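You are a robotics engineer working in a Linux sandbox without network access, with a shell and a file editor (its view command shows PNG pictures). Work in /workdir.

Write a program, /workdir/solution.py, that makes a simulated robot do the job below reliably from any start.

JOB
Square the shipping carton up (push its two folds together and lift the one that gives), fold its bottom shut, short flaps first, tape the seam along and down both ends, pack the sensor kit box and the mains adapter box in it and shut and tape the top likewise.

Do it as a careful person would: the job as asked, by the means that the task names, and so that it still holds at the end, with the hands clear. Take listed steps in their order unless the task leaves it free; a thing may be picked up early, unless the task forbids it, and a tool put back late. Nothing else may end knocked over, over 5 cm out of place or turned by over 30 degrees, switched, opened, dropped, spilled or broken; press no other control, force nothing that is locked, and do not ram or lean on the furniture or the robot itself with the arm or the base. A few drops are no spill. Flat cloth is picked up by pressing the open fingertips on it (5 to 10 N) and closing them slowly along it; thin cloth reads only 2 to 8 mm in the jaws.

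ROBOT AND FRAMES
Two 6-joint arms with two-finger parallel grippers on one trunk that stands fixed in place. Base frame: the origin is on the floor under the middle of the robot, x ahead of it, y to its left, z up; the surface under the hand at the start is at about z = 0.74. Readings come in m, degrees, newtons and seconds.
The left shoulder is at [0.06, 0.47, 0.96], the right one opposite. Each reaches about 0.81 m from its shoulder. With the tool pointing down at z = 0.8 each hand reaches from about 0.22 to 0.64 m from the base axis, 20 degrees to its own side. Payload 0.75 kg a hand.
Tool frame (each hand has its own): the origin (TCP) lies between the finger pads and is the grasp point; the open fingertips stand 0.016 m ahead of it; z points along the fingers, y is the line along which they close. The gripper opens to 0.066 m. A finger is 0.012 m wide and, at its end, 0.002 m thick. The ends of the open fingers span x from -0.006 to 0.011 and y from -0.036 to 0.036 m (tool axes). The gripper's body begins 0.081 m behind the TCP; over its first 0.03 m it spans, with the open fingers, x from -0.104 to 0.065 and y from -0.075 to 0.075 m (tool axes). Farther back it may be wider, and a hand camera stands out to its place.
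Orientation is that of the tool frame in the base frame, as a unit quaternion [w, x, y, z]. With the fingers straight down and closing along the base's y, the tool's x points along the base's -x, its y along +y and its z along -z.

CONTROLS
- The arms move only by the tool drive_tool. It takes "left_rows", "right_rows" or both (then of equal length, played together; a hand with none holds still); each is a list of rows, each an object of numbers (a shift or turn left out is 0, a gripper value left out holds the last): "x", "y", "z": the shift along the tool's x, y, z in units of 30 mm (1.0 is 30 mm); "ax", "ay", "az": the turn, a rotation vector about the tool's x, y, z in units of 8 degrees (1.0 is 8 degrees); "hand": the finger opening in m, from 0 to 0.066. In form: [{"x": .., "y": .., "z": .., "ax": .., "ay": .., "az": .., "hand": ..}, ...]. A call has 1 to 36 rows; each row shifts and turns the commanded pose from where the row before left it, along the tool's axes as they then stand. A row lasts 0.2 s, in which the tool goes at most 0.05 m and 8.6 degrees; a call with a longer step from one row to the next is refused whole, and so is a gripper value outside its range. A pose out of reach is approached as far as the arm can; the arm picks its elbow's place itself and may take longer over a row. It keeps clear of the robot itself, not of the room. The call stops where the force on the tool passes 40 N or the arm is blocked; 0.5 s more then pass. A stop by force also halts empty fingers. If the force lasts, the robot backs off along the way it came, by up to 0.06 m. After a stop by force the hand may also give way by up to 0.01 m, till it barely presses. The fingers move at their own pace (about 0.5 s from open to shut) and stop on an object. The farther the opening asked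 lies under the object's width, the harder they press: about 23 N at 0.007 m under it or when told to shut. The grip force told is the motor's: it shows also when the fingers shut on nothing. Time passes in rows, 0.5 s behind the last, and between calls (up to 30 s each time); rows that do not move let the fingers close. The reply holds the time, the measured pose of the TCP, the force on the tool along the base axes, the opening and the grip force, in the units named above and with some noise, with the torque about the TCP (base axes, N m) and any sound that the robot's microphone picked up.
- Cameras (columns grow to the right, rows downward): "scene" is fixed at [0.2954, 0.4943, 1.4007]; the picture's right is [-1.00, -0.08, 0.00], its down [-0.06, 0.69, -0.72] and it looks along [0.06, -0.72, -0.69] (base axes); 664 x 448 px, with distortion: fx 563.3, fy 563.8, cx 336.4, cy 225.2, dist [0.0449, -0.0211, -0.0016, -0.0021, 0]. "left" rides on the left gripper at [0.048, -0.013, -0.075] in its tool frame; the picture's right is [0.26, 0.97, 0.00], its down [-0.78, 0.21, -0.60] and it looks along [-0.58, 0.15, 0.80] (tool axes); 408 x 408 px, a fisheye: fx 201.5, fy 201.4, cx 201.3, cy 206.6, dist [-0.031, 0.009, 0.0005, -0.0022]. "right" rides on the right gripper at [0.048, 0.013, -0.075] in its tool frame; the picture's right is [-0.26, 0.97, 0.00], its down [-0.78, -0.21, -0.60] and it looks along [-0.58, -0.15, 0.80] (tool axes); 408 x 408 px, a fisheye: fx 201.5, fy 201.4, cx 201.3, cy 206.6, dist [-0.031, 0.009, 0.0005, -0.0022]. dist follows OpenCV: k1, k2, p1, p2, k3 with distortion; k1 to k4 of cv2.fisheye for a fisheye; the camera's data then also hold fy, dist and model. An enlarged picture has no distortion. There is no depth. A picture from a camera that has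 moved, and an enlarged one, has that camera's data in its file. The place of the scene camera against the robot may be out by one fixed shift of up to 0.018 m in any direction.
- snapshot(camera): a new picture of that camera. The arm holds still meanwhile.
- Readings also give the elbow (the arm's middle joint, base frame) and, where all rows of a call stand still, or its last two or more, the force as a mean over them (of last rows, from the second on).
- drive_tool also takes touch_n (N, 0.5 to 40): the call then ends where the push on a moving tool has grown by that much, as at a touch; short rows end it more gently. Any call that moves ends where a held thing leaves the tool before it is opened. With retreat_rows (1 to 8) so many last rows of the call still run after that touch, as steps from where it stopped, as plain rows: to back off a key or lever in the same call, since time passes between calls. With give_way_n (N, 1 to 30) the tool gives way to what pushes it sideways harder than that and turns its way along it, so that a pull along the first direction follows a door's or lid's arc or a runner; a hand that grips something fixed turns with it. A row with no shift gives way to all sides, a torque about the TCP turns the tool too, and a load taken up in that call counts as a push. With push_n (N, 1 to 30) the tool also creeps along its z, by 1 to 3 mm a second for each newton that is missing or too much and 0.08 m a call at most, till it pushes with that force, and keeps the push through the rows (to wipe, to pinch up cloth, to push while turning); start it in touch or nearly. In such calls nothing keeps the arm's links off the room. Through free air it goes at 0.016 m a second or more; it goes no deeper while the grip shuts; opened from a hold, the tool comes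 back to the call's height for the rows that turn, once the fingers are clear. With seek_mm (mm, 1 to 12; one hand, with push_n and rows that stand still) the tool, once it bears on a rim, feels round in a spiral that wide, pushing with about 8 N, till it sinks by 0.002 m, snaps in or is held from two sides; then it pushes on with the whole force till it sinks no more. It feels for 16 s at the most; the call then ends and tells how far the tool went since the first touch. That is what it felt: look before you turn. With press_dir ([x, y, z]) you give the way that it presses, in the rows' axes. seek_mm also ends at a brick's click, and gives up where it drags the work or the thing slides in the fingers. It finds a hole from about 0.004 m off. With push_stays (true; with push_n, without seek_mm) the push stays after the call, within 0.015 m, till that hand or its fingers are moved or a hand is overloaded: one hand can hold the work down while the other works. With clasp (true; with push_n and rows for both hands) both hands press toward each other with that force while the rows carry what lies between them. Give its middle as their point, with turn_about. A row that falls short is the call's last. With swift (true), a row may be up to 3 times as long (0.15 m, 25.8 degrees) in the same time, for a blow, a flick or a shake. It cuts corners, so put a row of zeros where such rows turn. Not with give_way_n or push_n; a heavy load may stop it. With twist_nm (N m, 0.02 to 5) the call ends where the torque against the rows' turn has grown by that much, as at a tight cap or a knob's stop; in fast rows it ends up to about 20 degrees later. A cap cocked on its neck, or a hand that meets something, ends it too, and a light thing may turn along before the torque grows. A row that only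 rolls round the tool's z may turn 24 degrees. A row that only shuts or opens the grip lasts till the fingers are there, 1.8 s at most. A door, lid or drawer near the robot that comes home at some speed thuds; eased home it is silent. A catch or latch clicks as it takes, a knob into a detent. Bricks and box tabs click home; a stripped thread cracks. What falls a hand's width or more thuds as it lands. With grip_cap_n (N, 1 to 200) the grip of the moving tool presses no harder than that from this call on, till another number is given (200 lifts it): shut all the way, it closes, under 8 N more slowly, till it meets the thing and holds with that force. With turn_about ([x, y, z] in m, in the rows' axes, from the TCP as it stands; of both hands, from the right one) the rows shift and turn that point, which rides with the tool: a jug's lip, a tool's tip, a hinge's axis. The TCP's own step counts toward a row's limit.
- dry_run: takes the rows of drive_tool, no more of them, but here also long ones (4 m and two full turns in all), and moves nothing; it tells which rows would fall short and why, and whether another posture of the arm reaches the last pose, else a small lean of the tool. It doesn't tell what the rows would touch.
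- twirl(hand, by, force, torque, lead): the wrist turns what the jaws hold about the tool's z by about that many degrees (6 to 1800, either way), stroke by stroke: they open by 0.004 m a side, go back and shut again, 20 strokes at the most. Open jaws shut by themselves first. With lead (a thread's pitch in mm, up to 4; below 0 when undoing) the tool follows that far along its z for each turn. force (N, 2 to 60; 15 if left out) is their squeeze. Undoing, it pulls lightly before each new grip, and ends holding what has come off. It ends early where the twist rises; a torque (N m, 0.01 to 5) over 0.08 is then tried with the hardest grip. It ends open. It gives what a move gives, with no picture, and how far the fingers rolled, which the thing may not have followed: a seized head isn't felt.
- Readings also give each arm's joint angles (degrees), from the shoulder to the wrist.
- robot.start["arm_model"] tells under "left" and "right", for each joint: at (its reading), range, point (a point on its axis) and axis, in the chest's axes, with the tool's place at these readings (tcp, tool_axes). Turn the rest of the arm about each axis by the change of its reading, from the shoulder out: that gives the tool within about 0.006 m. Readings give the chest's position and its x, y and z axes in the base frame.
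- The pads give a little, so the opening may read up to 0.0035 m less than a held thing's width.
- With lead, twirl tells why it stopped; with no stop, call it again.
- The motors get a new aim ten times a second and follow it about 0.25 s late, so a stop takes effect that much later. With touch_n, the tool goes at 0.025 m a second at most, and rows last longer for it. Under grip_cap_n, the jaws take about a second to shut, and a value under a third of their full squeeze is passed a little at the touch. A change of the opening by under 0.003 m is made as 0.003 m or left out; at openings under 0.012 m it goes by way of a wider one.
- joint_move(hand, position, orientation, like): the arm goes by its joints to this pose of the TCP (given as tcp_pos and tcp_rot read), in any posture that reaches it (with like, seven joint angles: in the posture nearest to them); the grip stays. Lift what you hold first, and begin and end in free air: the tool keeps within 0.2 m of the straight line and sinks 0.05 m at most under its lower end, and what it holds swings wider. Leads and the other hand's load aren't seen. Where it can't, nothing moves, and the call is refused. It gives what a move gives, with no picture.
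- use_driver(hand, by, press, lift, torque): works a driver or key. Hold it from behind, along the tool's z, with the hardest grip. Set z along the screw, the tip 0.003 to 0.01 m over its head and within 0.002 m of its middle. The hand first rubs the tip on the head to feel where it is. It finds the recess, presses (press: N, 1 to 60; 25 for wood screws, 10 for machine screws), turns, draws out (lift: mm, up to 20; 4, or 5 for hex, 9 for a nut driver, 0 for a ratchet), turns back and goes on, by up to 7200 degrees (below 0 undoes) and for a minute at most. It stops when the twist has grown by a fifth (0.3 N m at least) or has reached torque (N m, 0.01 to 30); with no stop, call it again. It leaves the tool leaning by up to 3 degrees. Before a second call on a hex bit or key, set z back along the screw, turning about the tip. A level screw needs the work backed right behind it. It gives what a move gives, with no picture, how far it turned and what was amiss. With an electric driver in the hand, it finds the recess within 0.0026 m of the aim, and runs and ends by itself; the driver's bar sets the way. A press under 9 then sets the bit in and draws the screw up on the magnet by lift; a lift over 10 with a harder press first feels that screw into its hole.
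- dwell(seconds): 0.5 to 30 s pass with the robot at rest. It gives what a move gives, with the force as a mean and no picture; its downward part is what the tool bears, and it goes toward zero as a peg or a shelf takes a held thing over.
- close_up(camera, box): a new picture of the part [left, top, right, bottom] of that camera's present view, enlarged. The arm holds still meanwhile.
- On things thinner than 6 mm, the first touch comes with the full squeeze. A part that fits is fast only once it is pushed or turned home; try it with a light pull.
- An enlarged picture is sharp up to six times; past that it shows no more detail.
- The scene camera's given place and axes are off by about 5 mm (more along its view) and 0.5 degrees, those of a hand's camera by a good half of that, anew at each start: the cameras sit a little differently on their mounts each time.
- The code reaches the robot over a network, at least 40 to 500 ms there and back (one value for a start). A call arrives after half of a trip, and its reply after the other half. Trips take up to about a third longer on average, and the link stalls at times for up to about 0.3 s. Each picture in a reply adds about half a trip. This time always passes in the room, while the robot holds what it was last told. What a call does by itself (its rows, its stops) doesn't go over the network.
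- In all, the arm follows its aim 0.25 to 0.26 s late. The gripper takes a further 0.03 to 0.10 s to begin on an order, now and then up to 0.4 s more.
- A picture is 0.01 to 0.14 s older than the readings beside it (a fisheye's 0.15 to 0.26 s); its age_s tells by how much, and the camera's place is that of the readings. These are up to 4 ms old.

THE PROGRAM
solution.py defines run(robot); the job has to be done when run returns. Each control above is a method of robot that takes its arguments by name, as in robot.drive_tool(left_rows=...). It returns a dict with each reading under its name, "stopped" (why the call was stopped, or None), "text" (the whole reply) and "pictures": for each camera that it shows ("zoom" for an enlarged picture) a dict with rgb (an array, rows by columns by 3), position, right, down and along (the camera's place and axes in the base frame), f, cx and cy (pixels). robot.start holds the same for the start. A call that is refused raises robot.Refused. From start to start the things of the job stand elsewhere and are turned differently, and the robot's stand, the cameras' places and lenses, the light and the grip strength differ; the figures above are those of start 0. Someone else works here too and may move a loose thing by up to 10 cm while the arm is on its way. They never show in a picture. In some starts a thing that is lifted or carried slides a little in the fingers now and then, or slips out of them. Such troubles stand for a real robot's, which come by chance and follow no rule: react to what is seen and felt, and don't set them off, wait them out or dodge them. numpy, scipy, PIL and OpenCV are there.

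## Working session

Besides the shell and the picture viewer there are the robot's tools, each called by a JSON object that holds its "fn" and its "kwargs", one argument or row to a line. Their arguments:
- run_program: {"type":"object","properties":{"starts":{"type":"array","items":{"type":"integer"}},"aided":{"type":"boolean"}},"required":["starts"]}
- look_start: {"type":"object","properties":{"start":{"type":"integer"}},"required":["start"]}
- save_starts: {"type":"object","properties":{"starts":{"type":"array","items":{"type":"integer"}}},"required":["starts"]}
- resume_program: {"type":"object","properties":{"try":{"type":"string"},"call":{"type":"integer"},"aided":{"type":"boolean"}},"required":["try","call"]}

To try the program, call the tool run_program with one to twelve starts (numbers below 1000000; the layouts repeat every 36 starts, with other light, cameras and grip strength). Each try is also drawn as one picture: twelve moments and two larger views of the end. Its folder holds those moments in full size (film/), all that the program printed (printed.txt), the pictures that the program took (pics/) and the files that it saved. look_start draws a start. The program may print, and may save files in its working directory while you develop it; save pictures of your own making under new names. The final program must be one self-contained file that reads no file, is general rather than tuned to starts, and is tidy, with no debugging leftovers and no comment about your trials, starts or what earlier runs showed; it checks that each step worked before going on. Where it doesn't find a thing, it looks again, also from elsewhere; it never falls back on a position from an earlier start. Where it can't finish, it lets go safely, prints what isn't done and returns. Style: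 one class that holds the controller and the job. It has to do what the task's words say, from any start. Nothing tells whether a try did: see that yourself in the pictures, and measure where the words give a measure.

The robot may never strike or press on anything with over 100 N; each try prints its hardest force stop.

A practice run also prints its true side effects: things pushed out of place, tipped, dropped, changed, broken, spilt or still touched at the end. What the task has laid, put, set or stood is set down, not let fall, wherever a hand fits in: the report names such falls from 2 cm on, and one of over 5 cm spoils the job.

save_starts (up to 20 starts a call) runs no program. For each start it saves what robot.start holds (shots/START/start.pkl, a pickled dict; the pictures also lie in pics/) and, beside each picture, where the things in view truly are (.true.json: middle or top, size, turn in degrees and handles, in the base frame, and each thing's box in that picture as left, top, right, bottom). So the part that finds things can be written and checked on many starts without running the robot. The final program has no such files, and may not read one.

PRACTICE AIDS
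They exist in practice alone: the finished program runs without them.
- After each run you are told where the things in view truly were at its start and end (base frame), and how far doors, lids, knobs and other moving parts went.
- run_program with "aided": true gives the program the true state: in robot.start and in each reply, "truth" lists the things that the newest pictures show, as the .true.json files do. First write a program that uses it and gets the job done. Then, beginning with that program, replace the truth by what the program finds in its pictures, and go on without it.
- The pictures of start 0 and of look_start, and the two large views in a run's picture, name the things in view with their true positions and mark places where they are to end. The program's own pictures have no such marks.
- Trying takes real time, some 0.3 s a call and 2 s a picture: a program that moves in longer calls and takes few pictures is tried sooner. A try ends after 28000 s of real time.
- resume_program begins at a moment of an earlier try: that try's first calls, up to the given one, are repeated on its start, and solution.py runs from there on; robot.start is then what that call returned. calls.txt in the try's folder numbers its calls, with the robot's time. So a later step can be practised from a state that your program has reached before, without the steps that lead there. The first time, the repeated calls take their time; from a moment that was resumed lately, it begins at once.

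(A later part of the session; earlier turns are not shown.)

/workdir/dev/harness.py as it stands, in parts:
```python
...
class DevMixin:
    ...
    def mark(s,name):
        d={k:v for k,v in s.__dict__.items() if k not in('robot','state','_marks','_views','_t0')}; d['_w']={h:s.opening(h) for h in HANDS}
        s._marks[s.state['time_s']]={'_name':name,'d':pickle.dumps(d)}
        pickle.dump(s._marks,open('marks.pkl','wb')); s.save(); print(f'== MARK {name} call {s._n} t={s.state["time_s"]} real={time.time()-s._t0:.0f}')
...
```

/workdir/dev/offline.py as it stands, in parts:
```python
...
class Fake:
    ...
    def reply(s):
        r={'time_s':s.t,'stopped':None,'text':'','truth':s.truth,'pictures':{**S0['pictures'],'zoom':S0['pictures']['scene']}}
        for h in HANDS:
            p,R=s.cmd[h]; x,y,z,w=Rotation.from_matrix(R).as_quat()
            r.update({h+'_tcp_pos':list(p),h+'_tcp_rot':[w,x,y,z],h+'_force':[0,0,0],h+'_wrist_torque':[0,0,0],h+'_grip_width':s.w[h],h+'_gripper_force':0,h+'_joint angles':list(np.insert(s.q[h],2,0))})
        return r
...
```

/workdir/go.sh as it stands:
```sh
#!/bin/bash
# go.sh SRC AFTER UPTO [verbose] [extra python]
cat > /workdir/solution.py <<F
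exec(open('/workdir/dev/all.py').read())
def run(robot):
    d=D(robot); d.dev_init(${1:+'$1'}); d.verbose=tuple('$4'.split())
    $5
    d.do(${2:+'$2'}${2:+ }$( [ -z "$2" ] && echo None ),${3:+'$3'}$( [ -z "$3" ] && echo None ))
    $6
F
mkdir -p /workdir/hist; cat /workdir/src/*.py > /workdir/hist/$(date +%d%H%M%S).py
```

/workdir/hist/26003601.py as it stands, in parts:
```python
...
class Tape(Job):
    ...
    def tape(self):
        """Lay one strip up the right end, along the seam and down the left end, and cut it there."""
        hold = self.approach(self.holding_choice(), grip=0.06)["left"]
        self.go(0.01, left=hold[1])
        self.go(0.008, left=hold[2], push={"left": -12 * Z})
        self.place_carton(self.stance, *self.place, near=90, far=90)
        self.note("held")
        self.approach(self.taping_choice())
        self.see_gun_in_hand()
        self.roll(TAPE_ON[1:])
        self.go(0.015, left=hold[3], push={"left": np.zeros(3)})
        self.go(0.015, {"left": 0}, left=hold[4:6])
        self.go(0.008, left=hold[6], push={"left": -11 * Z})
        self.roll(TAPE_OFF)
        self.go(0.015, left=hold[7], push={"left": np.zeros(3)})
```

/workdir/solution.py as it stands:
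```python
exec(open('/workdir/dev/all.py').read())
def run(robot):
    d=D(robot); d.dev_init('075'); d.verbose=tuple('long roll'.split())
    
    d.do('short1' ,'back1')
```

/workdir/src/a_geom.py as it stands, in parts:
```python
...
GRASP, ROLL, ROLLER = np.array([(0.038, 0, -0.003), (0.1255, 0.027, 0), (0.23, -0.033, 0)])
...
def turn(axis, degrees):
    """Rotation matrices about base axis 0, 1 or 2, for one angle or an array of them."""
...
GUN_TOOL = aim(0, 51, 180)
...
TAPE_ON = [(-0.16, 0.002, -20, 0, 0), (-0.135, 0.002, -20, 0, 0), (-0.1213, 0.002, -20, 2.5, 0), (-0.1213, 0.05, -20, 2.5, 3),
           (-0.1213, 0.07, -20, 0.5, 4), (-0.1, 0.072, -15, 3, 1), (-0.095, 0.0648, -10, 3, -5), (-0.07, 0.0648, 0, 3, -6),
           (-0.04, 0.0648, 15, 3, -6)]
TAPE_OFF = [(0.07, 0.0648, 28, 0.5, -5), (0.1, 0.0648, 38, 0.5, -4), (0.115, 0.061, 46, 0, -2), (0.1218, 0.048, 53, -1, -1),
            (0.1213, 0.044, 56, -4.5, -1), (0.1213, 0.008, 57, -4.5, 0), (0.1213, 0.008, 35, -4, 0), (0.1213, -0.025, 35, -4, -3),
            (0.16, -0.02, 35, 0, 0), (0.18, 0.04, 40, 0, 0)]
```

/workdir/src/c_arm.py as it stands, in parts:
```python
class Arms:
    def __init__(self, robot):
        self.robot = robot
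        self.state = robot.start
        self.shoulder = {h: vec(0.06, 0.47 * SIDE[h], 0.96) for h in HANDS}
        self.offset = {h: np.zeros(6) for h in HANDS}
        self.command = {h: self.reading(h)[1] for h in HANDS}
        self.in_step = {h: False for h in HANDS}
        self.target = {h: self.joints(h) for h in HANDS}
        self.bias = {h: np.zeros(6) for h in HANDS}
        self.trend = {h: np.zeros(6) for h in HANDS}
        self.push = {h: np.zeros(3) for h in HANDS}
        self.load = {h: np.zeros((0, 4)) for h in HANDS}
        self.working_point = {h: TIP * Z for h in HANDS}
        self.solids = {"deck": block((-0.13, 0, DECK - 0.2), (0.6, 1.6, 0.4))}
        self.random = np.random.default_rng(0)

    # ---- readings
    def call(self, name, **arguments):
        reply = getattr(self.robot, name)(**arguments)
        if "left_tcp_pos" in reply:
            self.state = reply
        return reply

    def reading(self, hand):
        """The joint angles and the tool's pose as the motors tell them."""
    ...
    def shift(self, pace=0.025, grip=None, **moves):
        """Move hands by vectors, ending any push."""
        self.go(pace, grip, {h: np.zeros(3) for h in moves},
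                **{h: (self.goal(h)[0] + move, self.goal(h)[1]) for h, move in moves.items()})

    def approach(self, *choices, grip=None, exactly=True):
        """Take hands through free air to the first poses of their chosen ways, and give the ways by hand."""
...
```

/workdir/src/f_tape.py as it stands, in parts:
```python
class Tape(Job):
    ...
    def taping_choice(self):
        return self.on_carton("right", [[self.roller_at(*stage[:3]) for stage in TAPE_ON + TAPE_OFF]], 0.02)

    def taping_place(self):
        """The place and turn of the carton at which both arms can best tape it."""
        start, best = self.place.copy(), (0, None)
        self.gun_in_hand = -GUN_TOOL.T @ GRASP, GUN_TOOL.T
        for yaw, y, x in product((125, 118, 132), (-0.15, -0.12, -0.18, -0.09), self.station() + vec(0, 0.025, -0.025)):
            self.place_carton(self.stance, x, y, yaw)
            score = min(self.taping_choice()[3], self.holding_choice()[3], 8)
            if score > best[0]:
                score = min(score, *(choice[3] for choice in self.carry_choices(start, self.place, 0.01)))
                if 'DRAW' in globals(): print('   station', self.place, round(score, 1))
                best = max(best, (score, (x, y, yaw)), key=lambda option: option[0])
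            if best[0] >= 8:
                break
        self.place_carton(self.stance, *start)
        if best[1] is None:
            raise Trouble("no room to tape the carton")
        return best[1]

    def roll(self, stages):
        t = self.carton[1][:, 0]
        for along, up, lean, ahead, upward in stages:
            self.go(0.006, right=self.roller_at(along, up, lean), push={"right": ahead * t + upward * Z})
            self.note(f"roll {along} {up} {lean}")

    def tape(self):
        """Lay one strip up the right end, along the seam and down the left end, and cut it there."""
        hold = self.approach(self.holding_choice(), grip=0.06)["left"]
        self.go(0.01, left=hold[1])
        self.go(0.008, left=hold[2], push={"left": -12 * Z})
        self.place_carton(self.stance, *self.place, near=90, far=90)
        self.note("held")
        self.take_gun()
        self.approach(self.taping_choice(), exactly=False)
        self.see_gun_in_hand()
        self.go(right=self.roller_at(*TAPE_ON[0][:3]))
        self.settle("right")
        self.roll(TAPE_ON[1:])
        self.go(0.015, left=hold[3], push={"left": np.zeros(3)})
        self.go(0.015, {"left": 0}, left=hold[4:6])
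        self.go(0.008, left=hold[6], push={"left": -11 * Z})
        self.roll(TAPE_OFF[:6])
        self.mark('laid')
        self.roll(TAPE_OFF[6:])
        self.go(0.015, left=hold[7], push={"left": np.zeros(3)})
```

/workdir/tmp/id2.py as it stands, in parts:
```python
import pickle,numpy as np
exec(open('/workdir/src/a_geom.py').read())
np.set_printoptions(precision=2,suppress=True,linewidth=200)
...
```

View /workdir/tmp/m.png

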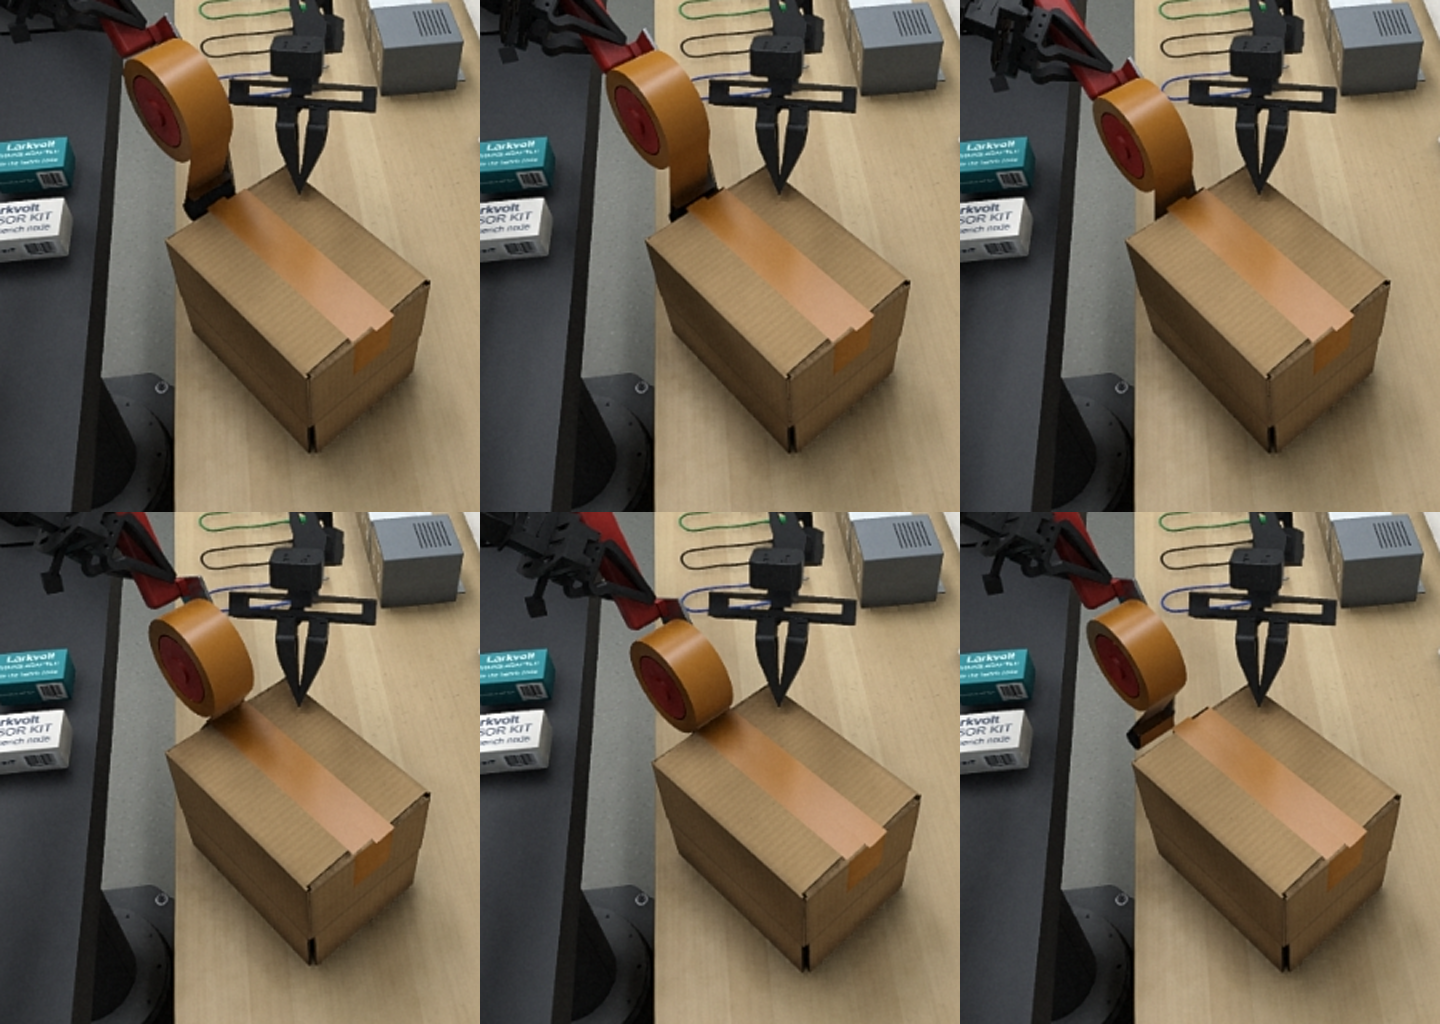

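```bash
cd /workdir; python3 - <<'E'
s=open('src/a_geom.py').read()
a=s.index("TAPE_OFF =")
s=s[:a]+'''TAPE_OFF = [(0.07, 0.0648, 28, 0.5, -5), (0.1, 0.0648, 38, 0.5, -4), (0.113, 0.063, 45, 0, -2), (0.1218, 0.052, 50, -1, -1),
            (0.1213, 0.046, 53, -4.5, 0), (0.1213, 0.006, 53, -4.5, 0)]
TAPE_CUT = [(0.1213, 0.005, 44, -4, 0), (0.1213, 0.004, 39, -3.5, 0), (0.1213, 0.003, 35, -3, 0), (0.123, -0.003, 33, -3, 0),
            (0.127, -0.012, 33, -3, -1), (0.135, -0.022, 33, -2, -2)]
TAPE_CLEAR = [(0.155, 0.005, 35, 0, 0), (0.16, 0.09, 15, 0, 0)]
'''
open('src/a_geom.py','w').write(s)
s=open('src/f_tape.py').read()
s=s.replace("for stage in TAPE_ON + TAPE_OFF]]","for stage in TAPE_ON + TAPE_OFF + TAPE_CLEAR]]")
a=s.index("        self.roll(TAPE_OFF[:6])")
s=s[:a]+'''        self.roll(TAPE_OFF)
        self.mark('laid')
        self.cut()

    def cut(self):
        for stage in TAPE_CUT:
            self.roll([stage])
            if "snap" in self.heard:
                break
        self.roll(TAPE_CLEAR)
        self.shift(0.015, left=Z * 0.05)
'''
s=s.replace('''        self.approach(self.taping_choice(), exactly=False)
''','''        self.approach(self.taping_choice(), exactly=False)
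        self.heard = ""
''')
s=s.replace('''        self.gun_in_hand = -GUN_TOOL.T @ GRASP, GUN_TOOL.T
        for yaw''','''        sagged = GUN_TOOL.T @ turn(1, 10)
        self.gun_in_hand = -sagged @ GRASP, sagged
        for yaw''')
open('src/f_tape.py','w').write(s)
s=open('src/c_arm.py').read()
s=s.replace('''            self.state = reply
        return reply''','''            self.state = reply
        self.heard += reply["text"].partition("heard:")[2].partition("\\n")[0]
        return reply''')
s=s.replace("        self.random = np.random.default_rng(0)\n","        self.heard = \"\"\n        self.random = np.random.default_rng(0)\n")
open('src/c_arm.py','w').write(s)
E
./go.sh 076 taped1 A "roll clasp fold-near lower" "d.cut(); d.mark('taped1')"
```

```text
(no output)
```

{"fn": "resume_program", "kwargs": {
  "try": "076_start9",
  "call": 308,
  "aided": true
}}

```text
start 9: the program ran to its end; ended at 603 s after 7 calls; force stops 0; side effects: pk gun is still touched; pk node is still touched; pk adapter is still touched; picture: runs/077_start9/film.png
truly, at the start (base frame, m): sensor kit box middle [0.631, 0.087, 0.76], turned 86.0 degrees; shipping carton inside top [0.406, -0.058, 0.818], turned -90.0 degrees; mains adapter box middle [0.5, 0.184, 0.76], turned 149.0 degrees; shipping carton back bottom flap middle [0.36, -0.208, 0.751], turned to 0.0 degrees (shut 90.0, open 0.0); shipping carton left bottom flap middle [0.366, -0.028, 0.748], turned to 0.0 degrees (shut 90.0, open 0.0); shipping carton front bottom flap middle [0.361, -0.058, 0.742], turned to 0.0 degrees (shut 90.0, open 0.0); blue patch lead middle [0.363, 0.322, 0.743]; shipping carton right bottom flap middle [0.364, -0.238, 0.744], turned to -0.0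 degrees (shut 90.0, open 0.0); shipping carton back wall middle [0.449, -0.209, 0.751], turned to 178.0 degrees (shut 90.0, open 0.0); shipping carton left wall middle [0.45, -0.029, 0.748], turned to 2.0 degrees (shut 90.0, open 0.0); blue patch plug middle [0.472, 0.298, 0.746], turned -90.0 degrees; shipping carton right wall middle [0.449, -0.239, 0.744], turned to 2.0 degrees (shut 90.0, open 0.0); blue patch plug middle [0.472, 0.346, 0.746], turned -90.0 degrees; shipping carton left top flap middle [0.535, -0.029, 0.748], turned to 0.0 degrees (shut 90.0, open 0.0); shipping carton back top flap middle [0.538, -0.209, 0.751], turned to 0.0 degrees (shut 90.0, open 0.0); shipping carton front top flap middle [0.539, -0.059, 0.742], turned to 0.0 degrees (shut 90.0, open 0.0)
truly, at the end (base frame, m): shipping carton middle [0.334, -0.191, 0.866], turned -53.0 degrees; sensor kit box middle [0.093, -0.02, 0.853], turned -1.0 degrees; shipping carton inside top [0.395, -0.145, 0.911], turned -53.0 degrees; mains adapter box middle [0.103, 0.08, 0.853], turned -1.0 degrees; red tape gun middle [0.307, -0.019, 1.098], turned -47.0 degrees; shipping carton back bottom flap middle [0.43, -0.127, 0.917], turned to 90.4 degrees (shut 90.0, open 0.0); shipping carton left bottom flap middle [0.355, -0.093, 0.91], turned to 94.4 degrees (shut 90.0, open 0.0); shipping carton back wall middle [0.461, -0.104, 0.866], turned to 92.6 degrees (shut 90.0, open 0.0); shipping carton front bottom flap middle [0.364, -0.168, 0.917], turned to 90.4 degrees (shut 90.0, open 0.0); shipping carton left wall middle [0.333, -0.062, 0.866], turned to 87.4 degrees (shut 90.0, open 0.0); shipping carton right bottom flap middle [0.44, -0.201, 0.91], turned to 95.2 degrees (shut 90.0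, open 0.0); shipping carton back top flap middle [0.46, -0.104, 0.778], turned to 1.1 degrees (shut 90.0, open 0.0); shipping carton left top flap middle [0.333, -0.062, 0.782], turned to 0.0 degrees (shut 90.0, open 0.0); shipping carton right wall middle [0.461, -0.233, 0.866], turned to 87.4 degrees (shut 90.0, open 0.0); shipping carton front top flap middle [0.334, -0.19, 0.778], turned to 0.9 degrees (shut 90.0, open 0.0); shipping carton right top flap middle [0.461, -0.233, 0.782], turned to 0.1 degrees (shut 90.0, open 0.0)
truly, parts that move: shipping carton back bottom flap turns from 90 (shut) to 0 (open) degrees: 0 at the start, -1.4 to 90.7 on the way, 90.4 at the end; shipping carton left bottom flap turns from 90 (shut) to 0 (open) degrees: 0 at the start, 0 to 110 on the way, 94.4 at the end; shipping carton front bottom flap turns from 90 (shut) to 0 (open) degrees: 0 at the start, -1.4 to 90.5 on the way, 90.4 at the end; shipping carton right bottom flap turns from 90 (shut) to 0 (open) degrees: -0 at the start, -0 to 110.5 on the way, 95.2 at the end; shipping carton back wall turns from 90 (shut) to 0 (open) degrees: 178 at the start, 91.3 to 178 on the way, 92.6 at the end; shipping carton left wall turns from 90 (shut) to 0 (open) degrees: 2 at the start, 2 to 88.7 on the way, 87.4 at the end; shipping carton right wall turns from 90 (shut) to 0 (open) degrees: 2 at the start, 2 to 88.7 on the way, 87.4 at the end; shipping carton left top flap turns from 90 (shut) to 0 (open) degrees: 0 at the start, 0 to 0 on the way, 0 at the end
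restored laid 588.9 589.8
  !![309] heard: snap
[310] roll 0.1213 0.005 44 true [125.  -3.  -6.] read [114.   6.  -2.] F [11. -6. -4.] carton [-4.  1.  1.] 0
[312] roll 0.155 0.005 35 true [170.  -5.  -6.] read [159.   6.  -5.] F [ 1. -2. -6.] carton [-4.  1.  1.] 0
[314] roll 0.16 0.09 15 true [180.  -5.  87.] read [169.   6.  85.] F [ 3. -2. -7.] carton [-4.  1.  1.] 0
== MARK taped1 call 315 t=603.0 real=21
Traceback (most recent call last):
  File "<string>", line 13, in do
  File "<string>", line 7, in <lambda>
  File "/workdir/src/f_tape.py", line 59, in return_gun
    way = self.approach(choice)["right"]
          ~~~~~~~~~~~~~^^^^^^^^
  File "/workdir/src/c_arm.py", line 264, in approach
    raise Trouble("no hand can reach")
<run_path>.Trouble: no hand can reach
```

```bash
cd /workdir && wc -l src/*.py dev/*.py && cat src/a_geom.py
```

```text
   144 src/a_geom.py
   246 src/b_see.py
   299 src/c_arm.py
   181 src/d_sight.py
   408 src/e_job.py
   137 src/f_tape.py
    35 dev/aid.py
    14 dev/all.py
     2 dev/fake.py
    76 dev/harness.py
    16 dev/layouts.py
   236 dev/lib.py
    47 dev/offline.py
    26 dev/vis.py
  1867 total
from itertools import product

import numpy as np
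import cv2
from scipy.linalg import block_diag
from scipy.spatial.transform import Rotation

X, Y, Z = np.eye(3)
HANDS = ("left", "right")
SIDE = {"left": 1, "right": -1}

# The arm: link lengths (m), joint ranges (degrees) and the fingertips' lead over the TCP.
ELBOW = np.array([0.0596, 0.0, 0.3])
FOREARM, HAND, TIP = 0.3, 0.1998, 0.016
JOINTS = [0, 1, 3, 4, 5, 6]
LOW = np.array([-175.0, -104, 2, -175, -105, -175]) + 2
HIGH = np.array([175.0, 70, 178, 175, 126, 175]) - 2
STIFFNESS = np.array([45.0, 230, 200, 60, 45, 10.5])
LAG = np.array([0.2, 0.55, 0.42, 0.1, 0.2, 0.3])
SAG = np.array([0.0, 0.35, 0.3, 0.3, 0.0, -0.3])
TABLE, DECK = 0.74, 0.833

# The carton's frame: x along the seam to the robot's left, y across it to the near side, origin amid the walls.
LONG, WIDE, LOW_HINGE, HIGH_HINGE, FLAP, SKIN = 0.107, 0.0765, 0.0465, 0.0505, 0.075, 0.002
FLAPS = {"left": X, "right": -X, "near": Y, "far": -Y}
MIDDLE_HEIGHT = {"lying": TABLE + WIDE + SKIN, "inverted": TABLE + HIGH_HINGE + FLAP, "upright": TABLE + HIGH_HINGE + SKIN}
KIT, ADAPTER, GUN, PACK = "sensor kit box", "mains adapter box", "tape gun", "flat carton"
BOXES = {ADAPTER: np.array([0.082, 0.05, 0.04]), KIT: np.array([0.11, 0.054, 0.04])}

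# The tape gun's frame: origin amid its handle, x towards the roller, z along the roller's axle.
GUN_HEIGHT = TABLE + 0.029
GRASP, ROLL, ROLLER = np.array([(0.038, 0, -0.003), (0.1255, 0.027, 0), (0.23, -0.033, 0)])
GUN_BALLS = np.array([(-0.045, 0, 0, 0.022), (-0.005, 0, 0, 0.022), (*ROLL, 0.062),
                      (0.19, -0.02, 0, 0.033), (0.226, -0.028, 0, 0.028)])


class Trouble(Exception):
    """A step that could not be done."""


def vec(*values):
    return np.array(values, float)


def unit(v):
    return np.asarray(v, float) / np.linalg.norm(v)


def wrap(degrees, period=360):
    return (degrees + period / 2) % period - period / 2


def turn(axis, degrees):
    """Rotation matrices about base axis 0, 1 or 2, for one angle or an array of them."""
    a = np.radians(degrees)
    R = np.zeros(np.shape(a) + (3, 3))
    i, j = (axis + 1) % 3, (axis + 2) % 3
    R[..., axis, axis] = 1
    R[..., i, i] = R[..., j, j] = np.cos(a)
    R[..., j, i] = np.sin(a)
    R[..., i, j] = -np.sin(a)
    return R


def rotvec(R):
    return Rotation.from_matrix(R).as_rotvec()


def rotation(v):
    return Rotation.from_rotvec(v).as_matrix()


def heading(degrees):
    return turn(2, degrees)[:, 0]


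def bearing(v):
    return float(np.degrees(np.arctan2(v[1], v[0])))


def aim(yaw, pitch, roll=0):
    """Tool axes: pointing along `yaw`, `pitch` below the level; at roll 0 the camera bracket is on top."""
    return turn(2, yaw) @ turn(1, 90 + pitch) @ turn(2, roll)


def tips_at(point, R):
    """The tool pose that puts the fingertips at a point."""
    return np.asarray(point, float) - TIP * R[:, 2], R


def blend(a, b, t):
    return a[0] + (b[0] - a[0]) * t, rotation(rotvec(b[1] @ a[1].T) * t) @ a[1]


def block(centre, size, R=np.eye(3)):
    """A cuboid to keep clear of."""
    return np.asarray(centre, float), np.asarray(size, float) / 2, R


def gap_to(solid, points):
    centre, half, R = solid
    d = np.abs((points - centre) @ R) - half
    return np.linalg.norm(np.maximum(d, 0), axis=-1) + np.minimum(d.max(axis=-1), 0)


def steps(a, b, shift, degrees, whole=True):
    """How many steps of at most this shift and turn lead from one pose to another."""
    angle = np.degrees(np.arccos(np.clip((np.sum(a[1] * b[1]) - 1) / 2, -1, 1)))
    count = max(np.linalg.norm(b[0] - a[0]) / shift, angle / degrees)
    return max(1, int(np.ceil(count))) if whole else count


def between(poses):
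    """The poses with others filled in between them."""
    filled = [poses[0]]
    for a, b in zip(poses, poses[1:]):
        parts = steps(a, b, 0.04, 12)
        filled += [blend(a, b, (k + 1) / parts) for k in range(parts)]
    return filled


def flap_frame(name, angle):
    """In the carton's frame: the middle of an upper flap's hinge, and its axes along, away from and off the hinge."""
    out, a = FLAPS[name], np.radians(angle)
    hinge = out * (LONG, WIDE, 0) + Z * (LOW_HINGE if out[0] else HIGH_HINGE)
    return hinge, np.column_stack([np.cross(Z, out), Z * np.cos(a) - out * np.sin(a), out * np.cos(a) + Z * np.sin(a)])


GUN_TOOL = aim(0, 51, 180)
# Opening the flat carton: the angle of its short walls, and the push along them (N).
OPENING = [(11, 6), (11, 9), (11, 12), (25, 11), (40, 9), (55, 7), (72, 6), (92, 6), (108, 6), (124, 5), (108, 5), (92, 4)]
SHORT_FOLD = (0, 25, 50, 75, 100, 122)
# How a box goes in: its middle along the seam and over the table, and how far the hand leans to the left.
SET_DOWN = {ADAPTER: [(-0.03, 0.22, 18), (-0.035, 0.08, 18), (-0.052, 0.045, 18)],
            KIT: [(-0.015, 0.22, 14), (0, 0.13, 5), (0.015, 0.08, 0), (0.015, 0.047, 0), (0, 0.044, 0), (0, 0.028, 0)]}
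# The roller's way: its axle along the seam and up, the gun's lean ahead, and the push along the seam and up (N).
TAPE_ON = [(-0.16, 0.002, -20, 0, 0), (-0.135, 0.002, -20, 0, 0), (-0.1213, 0.002, -20, 2.5, 0), (-0.1213, 0.05, -20, 2.5, 3),
           (-0.1213, 0.07, -20, 0.5, 4), (-0.1, 0.072, -15, 3, 1), (-0.095, 0.0648, -10, 3, -5), (-0.07, 0.0648, 0, 3, -6),
           (-0.04, 0.0648, 15, 3, -6)]
TAPE_OFF = [(0.07, 0.0648, 28, 0.5, -5), (0.1, 0.0648, 38, 0.5, -4), (0.113, 0.063, 45, 0, -2), (0.1218, 0.052, 50, -1, -1),
            (0.1213, 0.046, 53, -4.5, 0), (0.1213, 0.006, 53, -4.5, 0)]
TAPE_CUT = [(0.1213, 0.005, 44, -4, 0), (0.1213, 0.004, 39, -3.5, 0), (0.1213, 0.003, 35, -3, 0), (0.123, -0.003, 33, -3, 0),
            (0.127, -0.012, 33, -3, -1), (0.135, -0.022, 33, -2, -2)]
TAPE_CLEAR = [(0.155, 0.005, 35, 0, 0), (0.16, 0.09, 15, 0, 0)]
```

```bash
cd /workdir && cat src/c_arm.py
```

```text
class Arms:
    def __init__(self, robot):
        self.robot = robot
        self.state = robot.start
        self.shoulder = {h: vec(0.06, 0.47 * SIDE[h], 0.96) for h in HANDS}
        self.offset = {h: np.zeros(6) for h in HANDS}
        self.command = {h: self.reading(h)[1] for h in HANDS}
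        self.in_step = {h: False for h in HANDS}
        self.target = {h: self.joints(h) for h in HANDS}
        self.bias = {h: np.zeros(6) for h in HANDS}
        self.trend = {h: np.zeros(6) for h in HANDS}
        self.push = {h: np.zeros(3) for h in HANDS}
        self.load = {h: np.zeros((0, 4)) for h in HANDS}
        self.working_point = {h: TIP * Z for h in HANDS}
        self.solids = {"deck": block((-0.13, 0, DECK - 0.2), (0.6, 1.6, 0.4))}
        self.heard = ""
        self.random = np.random.default_rng(0)

    # ---- readings

    def call(self, name, **arguments):
        reply = getattr(self.robot, name)(**arguments)
        if "left_tcp_pos" in reply:
            self.state = reply
        self.heard += reply["text"].partition("heard:")[2].partition("\n")[0]
        return reply

    def reading(self, hand):
        """The joint angles and the tool's pose as the motors tell them."""
        w, x, y, z = self.state[hand + "_tcp_rot"]
        pose = vec(*self.state[hand + "_tcp_pos"]), Rotation.from_quat([x, y, z, w]).as_matrix()
        return vec(*self.state[hand + "_joint angles"])[JOINTS], pose

    def corrected(self, hand, q, pose):
        """The tool's true pose at a reading, by the joint offsets that the calibration has found."""
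        (p0, R0), (p1, R1) = self.forward(hand, q), self.forward(hand, q + self.offset[hand])
        return pose[0] + p1 - p0, R1 @ R0.T @ pose[1]

    def pose(self, hand):
        return self.corrected(hand, *self.reading(hand))

    def tips(self, hand):
        p, R = self.pose(hand)
        return p + TIP * R[:, 2]

    def joints(self, hand):
        return self.reading(hand)[0] + self.offset[hand]

    def opening(self, hand):
        return self.state[hand + "_grip_width"]

    def goal(self, hand):
        return self.forward(hand, self.target[hand])

    # ---- kinematics

    def links(self, hand, q):
        """Elbow, wrist, TCP, tool axes and joint axes for one set of joint angles or an array of them."""
        q = np.asarray(q, float)
        s = -SIDE[hand]
        R1 = turn(2, s * q[..., 0])
        R2 = R1 @ turn(1, q[..., 1])
        R3 = R2 @ turn(1, q[..., 2])
        R4 = R3 @ turn(2, s * q[..., 3])
        R = R4 @ turn(1, q[..., 4]) @ turn(2, s * q[..., 5])
        elbow = self.shoulder[hand] + R2 @ ELBOW
        wrist = elbow + FOREARM * R3[..., 2]
        axes = [s * R1[..., 2], R1[..., 1], R1[..., 1], s * R3[..., 2], R4[..., 1], s * R[..., 2]]
        return elbow, wrist, wrist + HAND * R[..., 2], R, axes

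    def forward(self, hand, q):
        return self.links(hand, q)[2:4]

    def levers(self, hand, q, point):
        """For each joint, its axis and how far it shifts a point of the tool per radian."""
        elbow, wrist, tcp, R, axes = self.links(hand, q)
        pivots = np.array([self.shoulder[hand]] * 2 + [elbow] + [wrist] * 3)
        return np.array(axes), np.cross(axes, tcp + R @ point - pivots)

    def yielding(self, hand, q, force):
        """How far the soft joints give (degrees) when the hand's working point presses with a force."""
        return np.degrees(self.levers(hand, q, self.working_point[hand])[1] @ force / STIFFNESS)

    def spare(self, hand, q):
        """How many degrees joint angles keep from the joints' limits and from a straight wrist or elbow."""
        q = q - self.offset[hand]
        return min((q - LOW).min(), (HIGH - q).min(), np.abs(q[..., 4]).min() - 8, (q[..., 2].min() - 21) / 2.5)

    def inverse(self, hand, pose, bend):
        """Joint angles for a pose with the wrist bent to the side `bend` (+1 or -1); None if out of reach."""
        p, R = pose
        s = -SIDE[hand]
        w = p - HAND * R[:, 2] - self.shoulder[hand]
        upper, lean = np.linalg.norm(ELBOW), np.arctan2(ELBOW[0], ELBOW[2])
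        c = (w @ w - upper ** 2 - FOREARM ** 2) / (2 * upper * FOREARM)
        if abs(c) > 0.99:
            return None
        e = np.arccos(c)
        q2 = np.arctan2(np.hypot(w[0], w[1]), w[2]) - np.arctan2(FOREARM * np.sin(e), upper + FOREARM * c) - lean
        M = (turn(2, bearing(w)) @ turn(1, np.degrees(q2 + e + lean))).T @ R
        q = np.degrees([s * np.arctan2(w[1], w[0]), q2, e + lean,
                        s * np.arctan2(bend * M[1, 2], bend * M[0, 2]),
                        bend * np.arccos(np.clip(M[2, 2], -1, 1)),
                        s * np.arctan2(bend * M[2, 1], -bend * M[2, 0])])
        return q if self.spare(hand, q) >= 0 else None

    def follow(self, hand, poses, bend):
        """Joint angles along a row of close poses; None if the wrist would jump or a pose is out of reach."""
        path = []
        for pose in poses:
            q = self.inverse(hand, pose, bend)
            if q is None or (path and np.abs(q - path[-1]).max() > 60):
                return None
            path.append(q)

    # ---- keeping clear

    def spheres(self, hand, q, width=None):
        """Balls that cover the hand, its load and the arm: centres (..., n, 3) and radii."""
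        y = (self.opening(hand) if width is None else width) / 2
        fingers = [(0, s * (y + out), z, r) for s in (-1, 1)
                   for out, z, r in ((0.001, 0.009, 0.007), (0.004, -0.008, 0.011), (0.008, -0.03, 0.017),
                                     (0.012, -0.058, 0.024))]
        body = [(0, -0.056, -0.092, 0.021), (0, 0.056, -0.092, 0.021), (0, 0, -0.1, 0.035),
                (0.047, -0.013 * SIDE[hand], -0.088, 0.02), (-0.08, 0, -0.1, 0.028), (-0.05, 0, -0.125, 0.028),
                (0, 0, -0.15, 0.035)]
        local = np.vstack([fingers, body, self.load[hand]])
        elbow, wrist, tcp, R, _ = self.links(hand, q)
        tool = tcp[..., None, :] + np.einsum("...ij,nj->...ni", R, local[:, :3])
        arm = [wrist + (elbow - wrist) * t for t in np.linspace(0, 1, 6)]
        arm += [elbow + (self.shoulder[hand] - elbow) * t for t in (0.25, 0.5, 0.75, 1)]
        return np.concatenate([tool, np.stack(arm, -2)], -2), np.r_[local[:, 3], [0.038] * 6, [0.05] * 4]

    def clearance(self, hand, q, ignore=(), width=None, other=True):
        """The least distance of the arm at each set of joint angles from the known things and from the robot."""
        points, radii = self.spheres(hand, q, width)
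        low = slice(8 * ("table" in ignore), -2)
        gaps = [(points[..., low, 2] - TABLE - radii[low]).min(-1)]
        gaps += [(gap_to(solid, points) - radii).min(-1) for name, solid in self.solids.items() if name not in ignore]
        pairs = [(points[..., 8:-10, :], radii[8:-10], points[..., -8:, :], radii[-8:] - 0.02)]
        if other:
            mate = HANDS[hand == "left"]
            pairs.append((points, radii, *self.spheres(mate, self.target[mate])))
        for a, ra, b, rb in pairs:
            apart = np.linalg.norm(a[..., :, None, :] - b[..., None, :, :], axis=-1) - ra[:, None] - rb
            gaps.append(apart.min((-1, -2)))
        return np.min(gaps, axis=0)

    def choose(self, options, ignore=(), width=None):
        """Of (hand, poses, merit) options, the one that its arm goes through most freely: hand, poses, bend, score."""
        best = None, None, None, 0
        for hand, way, merit in sorted(options, key=lambda option: -option[2]):
            for bend in (1, -1) if 12 * merit > best[3] else ():
                path = self.follow(hand, between(way), bend)
                if path is not None:
                    gap = self.clearance(hand, path, ignore, width, other=False).min()
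                    score = min(self.spare(hand, path) + 2, 1000 * gap, 12) * merit
                    if score > best[3]:
                        best = hand, way, bend, score
        return best

    def route(self, hand, end):
        """Corners in joint space from where the arm is to `end`, clear of everything known."""
        start = self.target[hand]
        weight = vec(1.0, 1.0, 0.8, 0.4, 0.5, 0.25)
        ends = self.clearance(hand, np.array([start, end]))

        def free(a, b):
            q = np.linspace(a, b, int(np.abs((b - a) * weight).max() / 1.5) + 2)
            need = 0.04
            for at, gap in zip((start, end), ends):
                need = np.minimum(need, gap - 0.002 + 0.001 * np.linalg.norm((q - at) * weight, axis=1))
            return np.all(self.clearance(hand, q) >= need)

        if free(start, end):
            return [start, end]
        trees = [[(start, None)], [(end, None)]]
        for attempt in range(1500):
            mine, theirs = trees[attempt % 2], trees[1 - attempt % 2]
            base = mine[self.random.integers(len(mine))][0]
            q = base + self.random.normal(0, 12, 6) / weight + vec(0, -6, -3, 0, 0, 0)
            q = np.clip(q, np.maximum(LOW, vec(-40, -70, 20, -175, -105, -175)), HIGH)
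            near = min(mine, key=lambda node: np.linalg.norm((node[0] - q) * weight))
            if not free(near[0], q):
                continue
            mine.append((q, near))
            near = min(theirs, key=lambda node: np.linalg.norm((node[0] - q) * weight))
            if free(q, near[0]):
                halves = []
                for node in (mine[-1], near)[::1 - 2 * (attempt % 2)]:
                    halves.append([])
                    while node:
                        halves[-1].append(node[0])
                        node = node[1]
                corners = halves[0][::-1] + halves[1]
                for _ in range(40):
                    i = self.random.integers(1, len(corners) - 1) if len(corners) > 2 else 0
                    for share in (1, 0.5, 0.2) if i else ():
                        q = corners[i] + share * ((corners[i - 1] + corners[i + 1]) / 2 - corners[i])
                        if free(corners[i - 1], q) and free(q, corners[i + 1]):
                            corners[i:i + 1] = [] if share == 1 else [q]
                            break
                return corners
        raise Trouble(f"no clear way for the {hand} arm")

    # ---- moving

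    def play(self, paths, grip=None, push=None, **options):
        """Run joint paths of equal length. `push` gives the force that a hand is to press with by the end."""
        count = len(next(iter(paths.values())))
        poses = {}
        for h, path in paths.items():
            forces = np.linspace(self.push[h], (push or {}).get(h, self.push[h]), count + 1)[1:]
            aims = []
            for q, force in zip(path, forces):
                self.trend[h] = np.clip(self.trend[h] + (q - self.target[h]) / 0.15, -1, 1)
                self.target[h], self.push[h] = q, force
                aims.append(q - self.offset[h] + self.bias[h] + LAG * self.trend[h] - SAG + self.yielding(h, q, force))
            poses[h] = [self.command[h]] + list(zip(*self.forward(h, np.clip(aims, LOW - 1.5, HIGH + 1.5))))
        rows = {h: [] for h in paths}
        for i in range(count):
            parts = max(steps(poses[h][i], poses[h][i + 1], 0.048, 8.4) for h in paths)
            for h in paths:
                for k in range(parts):
                    (p0, R0), (p, R) = (blend(poses[h][i], poses[h][i + 1], t / parts) for t in (k, k + 1))
                    step = np.r_[R0.T @ (p - p0) / 0.03, np.degrees(rotvec(R0.T @ R)) / 8]
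                    rows[h].append(dict(zip(("x", "y", "z", "ax", "ay", "az"), step.tolist())))
        for h in paths:
            self.command[h] = poses[h][-1]
            if grip and h in grip:
                rows[h][0]["hand"] = float(grip[h])
        for first in range(0, len(rows[h]), 36):
            reply = self.call("drive_tool", **{h + "_rows": rows[h][first:first + 36] for h in rows}, **options)
            if reply["stopped"]:
                for h in paths:
                    self.command[h], self.target[h] = self.reading(h)[1], self.joints(h)
                    self.bias[h], self.push[h], self.in_step[h] = np.zeros(6), np.zeros(3), False
                raise Trouble(f"the arm stopped: {reply['stopped']}")

    def go(self, pace=0.025, grip=None, push=None, **ways):
        """Move each named hand in straight lines through a pose or a list of poses, `pace` m a row."""
        ways = {h: [self.goal(h)] + ([way] if isinstance(way, tuple) else list(way)) for h, way in ways.items()}
        poses = {h: [way[0]] for h, way in ways.items()}
        for i in range(max(map(len, ways.values())) - 1):
            legs = {h: (way[min(i, len(way) - 1)], way[min(i + 1, len(way) - 1)]) for h, way in ways.items()}
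            parts = max(steps(*leg, pace, min(7, 400 * pace)) for leg in legs.values())
            for h, leg in legs.items():
                poses[h] += [blend(*leg, (k + 1) / parts) for k in range(parts)]
        paths = {h: self.follow(h, poses[h][1:], np.sign(self.target[h][4])) for h in ways}
        if any(path is None for path in paths.values()):
            raise Trouble("a move lies out of reach")
        self.play(paths, grip, push)

    def shift(self, pace=0.025, grip=None, **moves):
        """Move hands by vectors, ending any push."""
        self.go(pace, grip, {h: np.zeros(3) for h in moves},
                **{h: (self.goal(h)[0] + move, self.goal(h)[1]) for h, move in moves.items()})

    def approach(self, *choices, grip=None, exactly=True):
        """Take hands through free air to the first poses of their chosen ways, and give the ways by hand."""
        for hand, way, bend, _ in choices:
            if hand is None:
                raise Trouble("no hand can reach")
            self.swing(hand, self.inverse(hand, way[0], bend), grip)
        if exactly:
            self.settle(*(choice[0] for choice in choices))
        return {choice[0]: choice[1] for choice in choices}

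    def swing(self, hand, end, grip=None):
        corners, path = self.route(hand, end), []
        for a, b in zip(corners, corners[1:]):
            fine = list(zip(*self.forward(hand, np.linspace(a, b, 21))))
            parts = max(20 * max(steps(p, q, 0.04, 7.5, whole=False) for p, q in zip(fine, fine[1:])),
                        np.abs(b - a).max() / 8)
            path += list(np.linspace(a, b, int(parts) + 2)[1:])
        self.bias[hand] = np.zeros(6)
        self.play({hand: path}, None if grip is None else {hand: grip}, {hand: np.zeros(3)})
        if not self.in_step[hand]:
            p, R = self.command[hand]
            x, y, z, w = Rotation.from_matrix(R).as_quat().tolist()
            self.call("joint_move", hand=hand, position=p.tolist(), orientation=[w, x, y, z],
                      like=list(self.state[hand + "_joint angles"]))
            self.in_step[hand] = True

    def settle(self, *hands, within=0.002):
        """Take out what the soft joints lag behind their aim, in free air."""
        for _ in range(4):
            off = [h for h in hands if np.linalg.norm(self.pose(h)[0] - self.goal(h)[0]) > within]
            if not off:
                break
            for h in off:
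                short = self.target[h] - self.joints(h)
                self.bias[h] = np.clip(self.bias[h] + 0.7 * short, -2, 2)
                self.trend[h] = np.clip(self.trend[h] + short / 0.2, -1, 1)
            self.play({h: [self.target[h]] * 2 for h in off})

    def grip(self, **widths):
        self.call("drive_tool", **{h + "_rows": [{"hand": float(w)}] for h, w in widths.items()})
```

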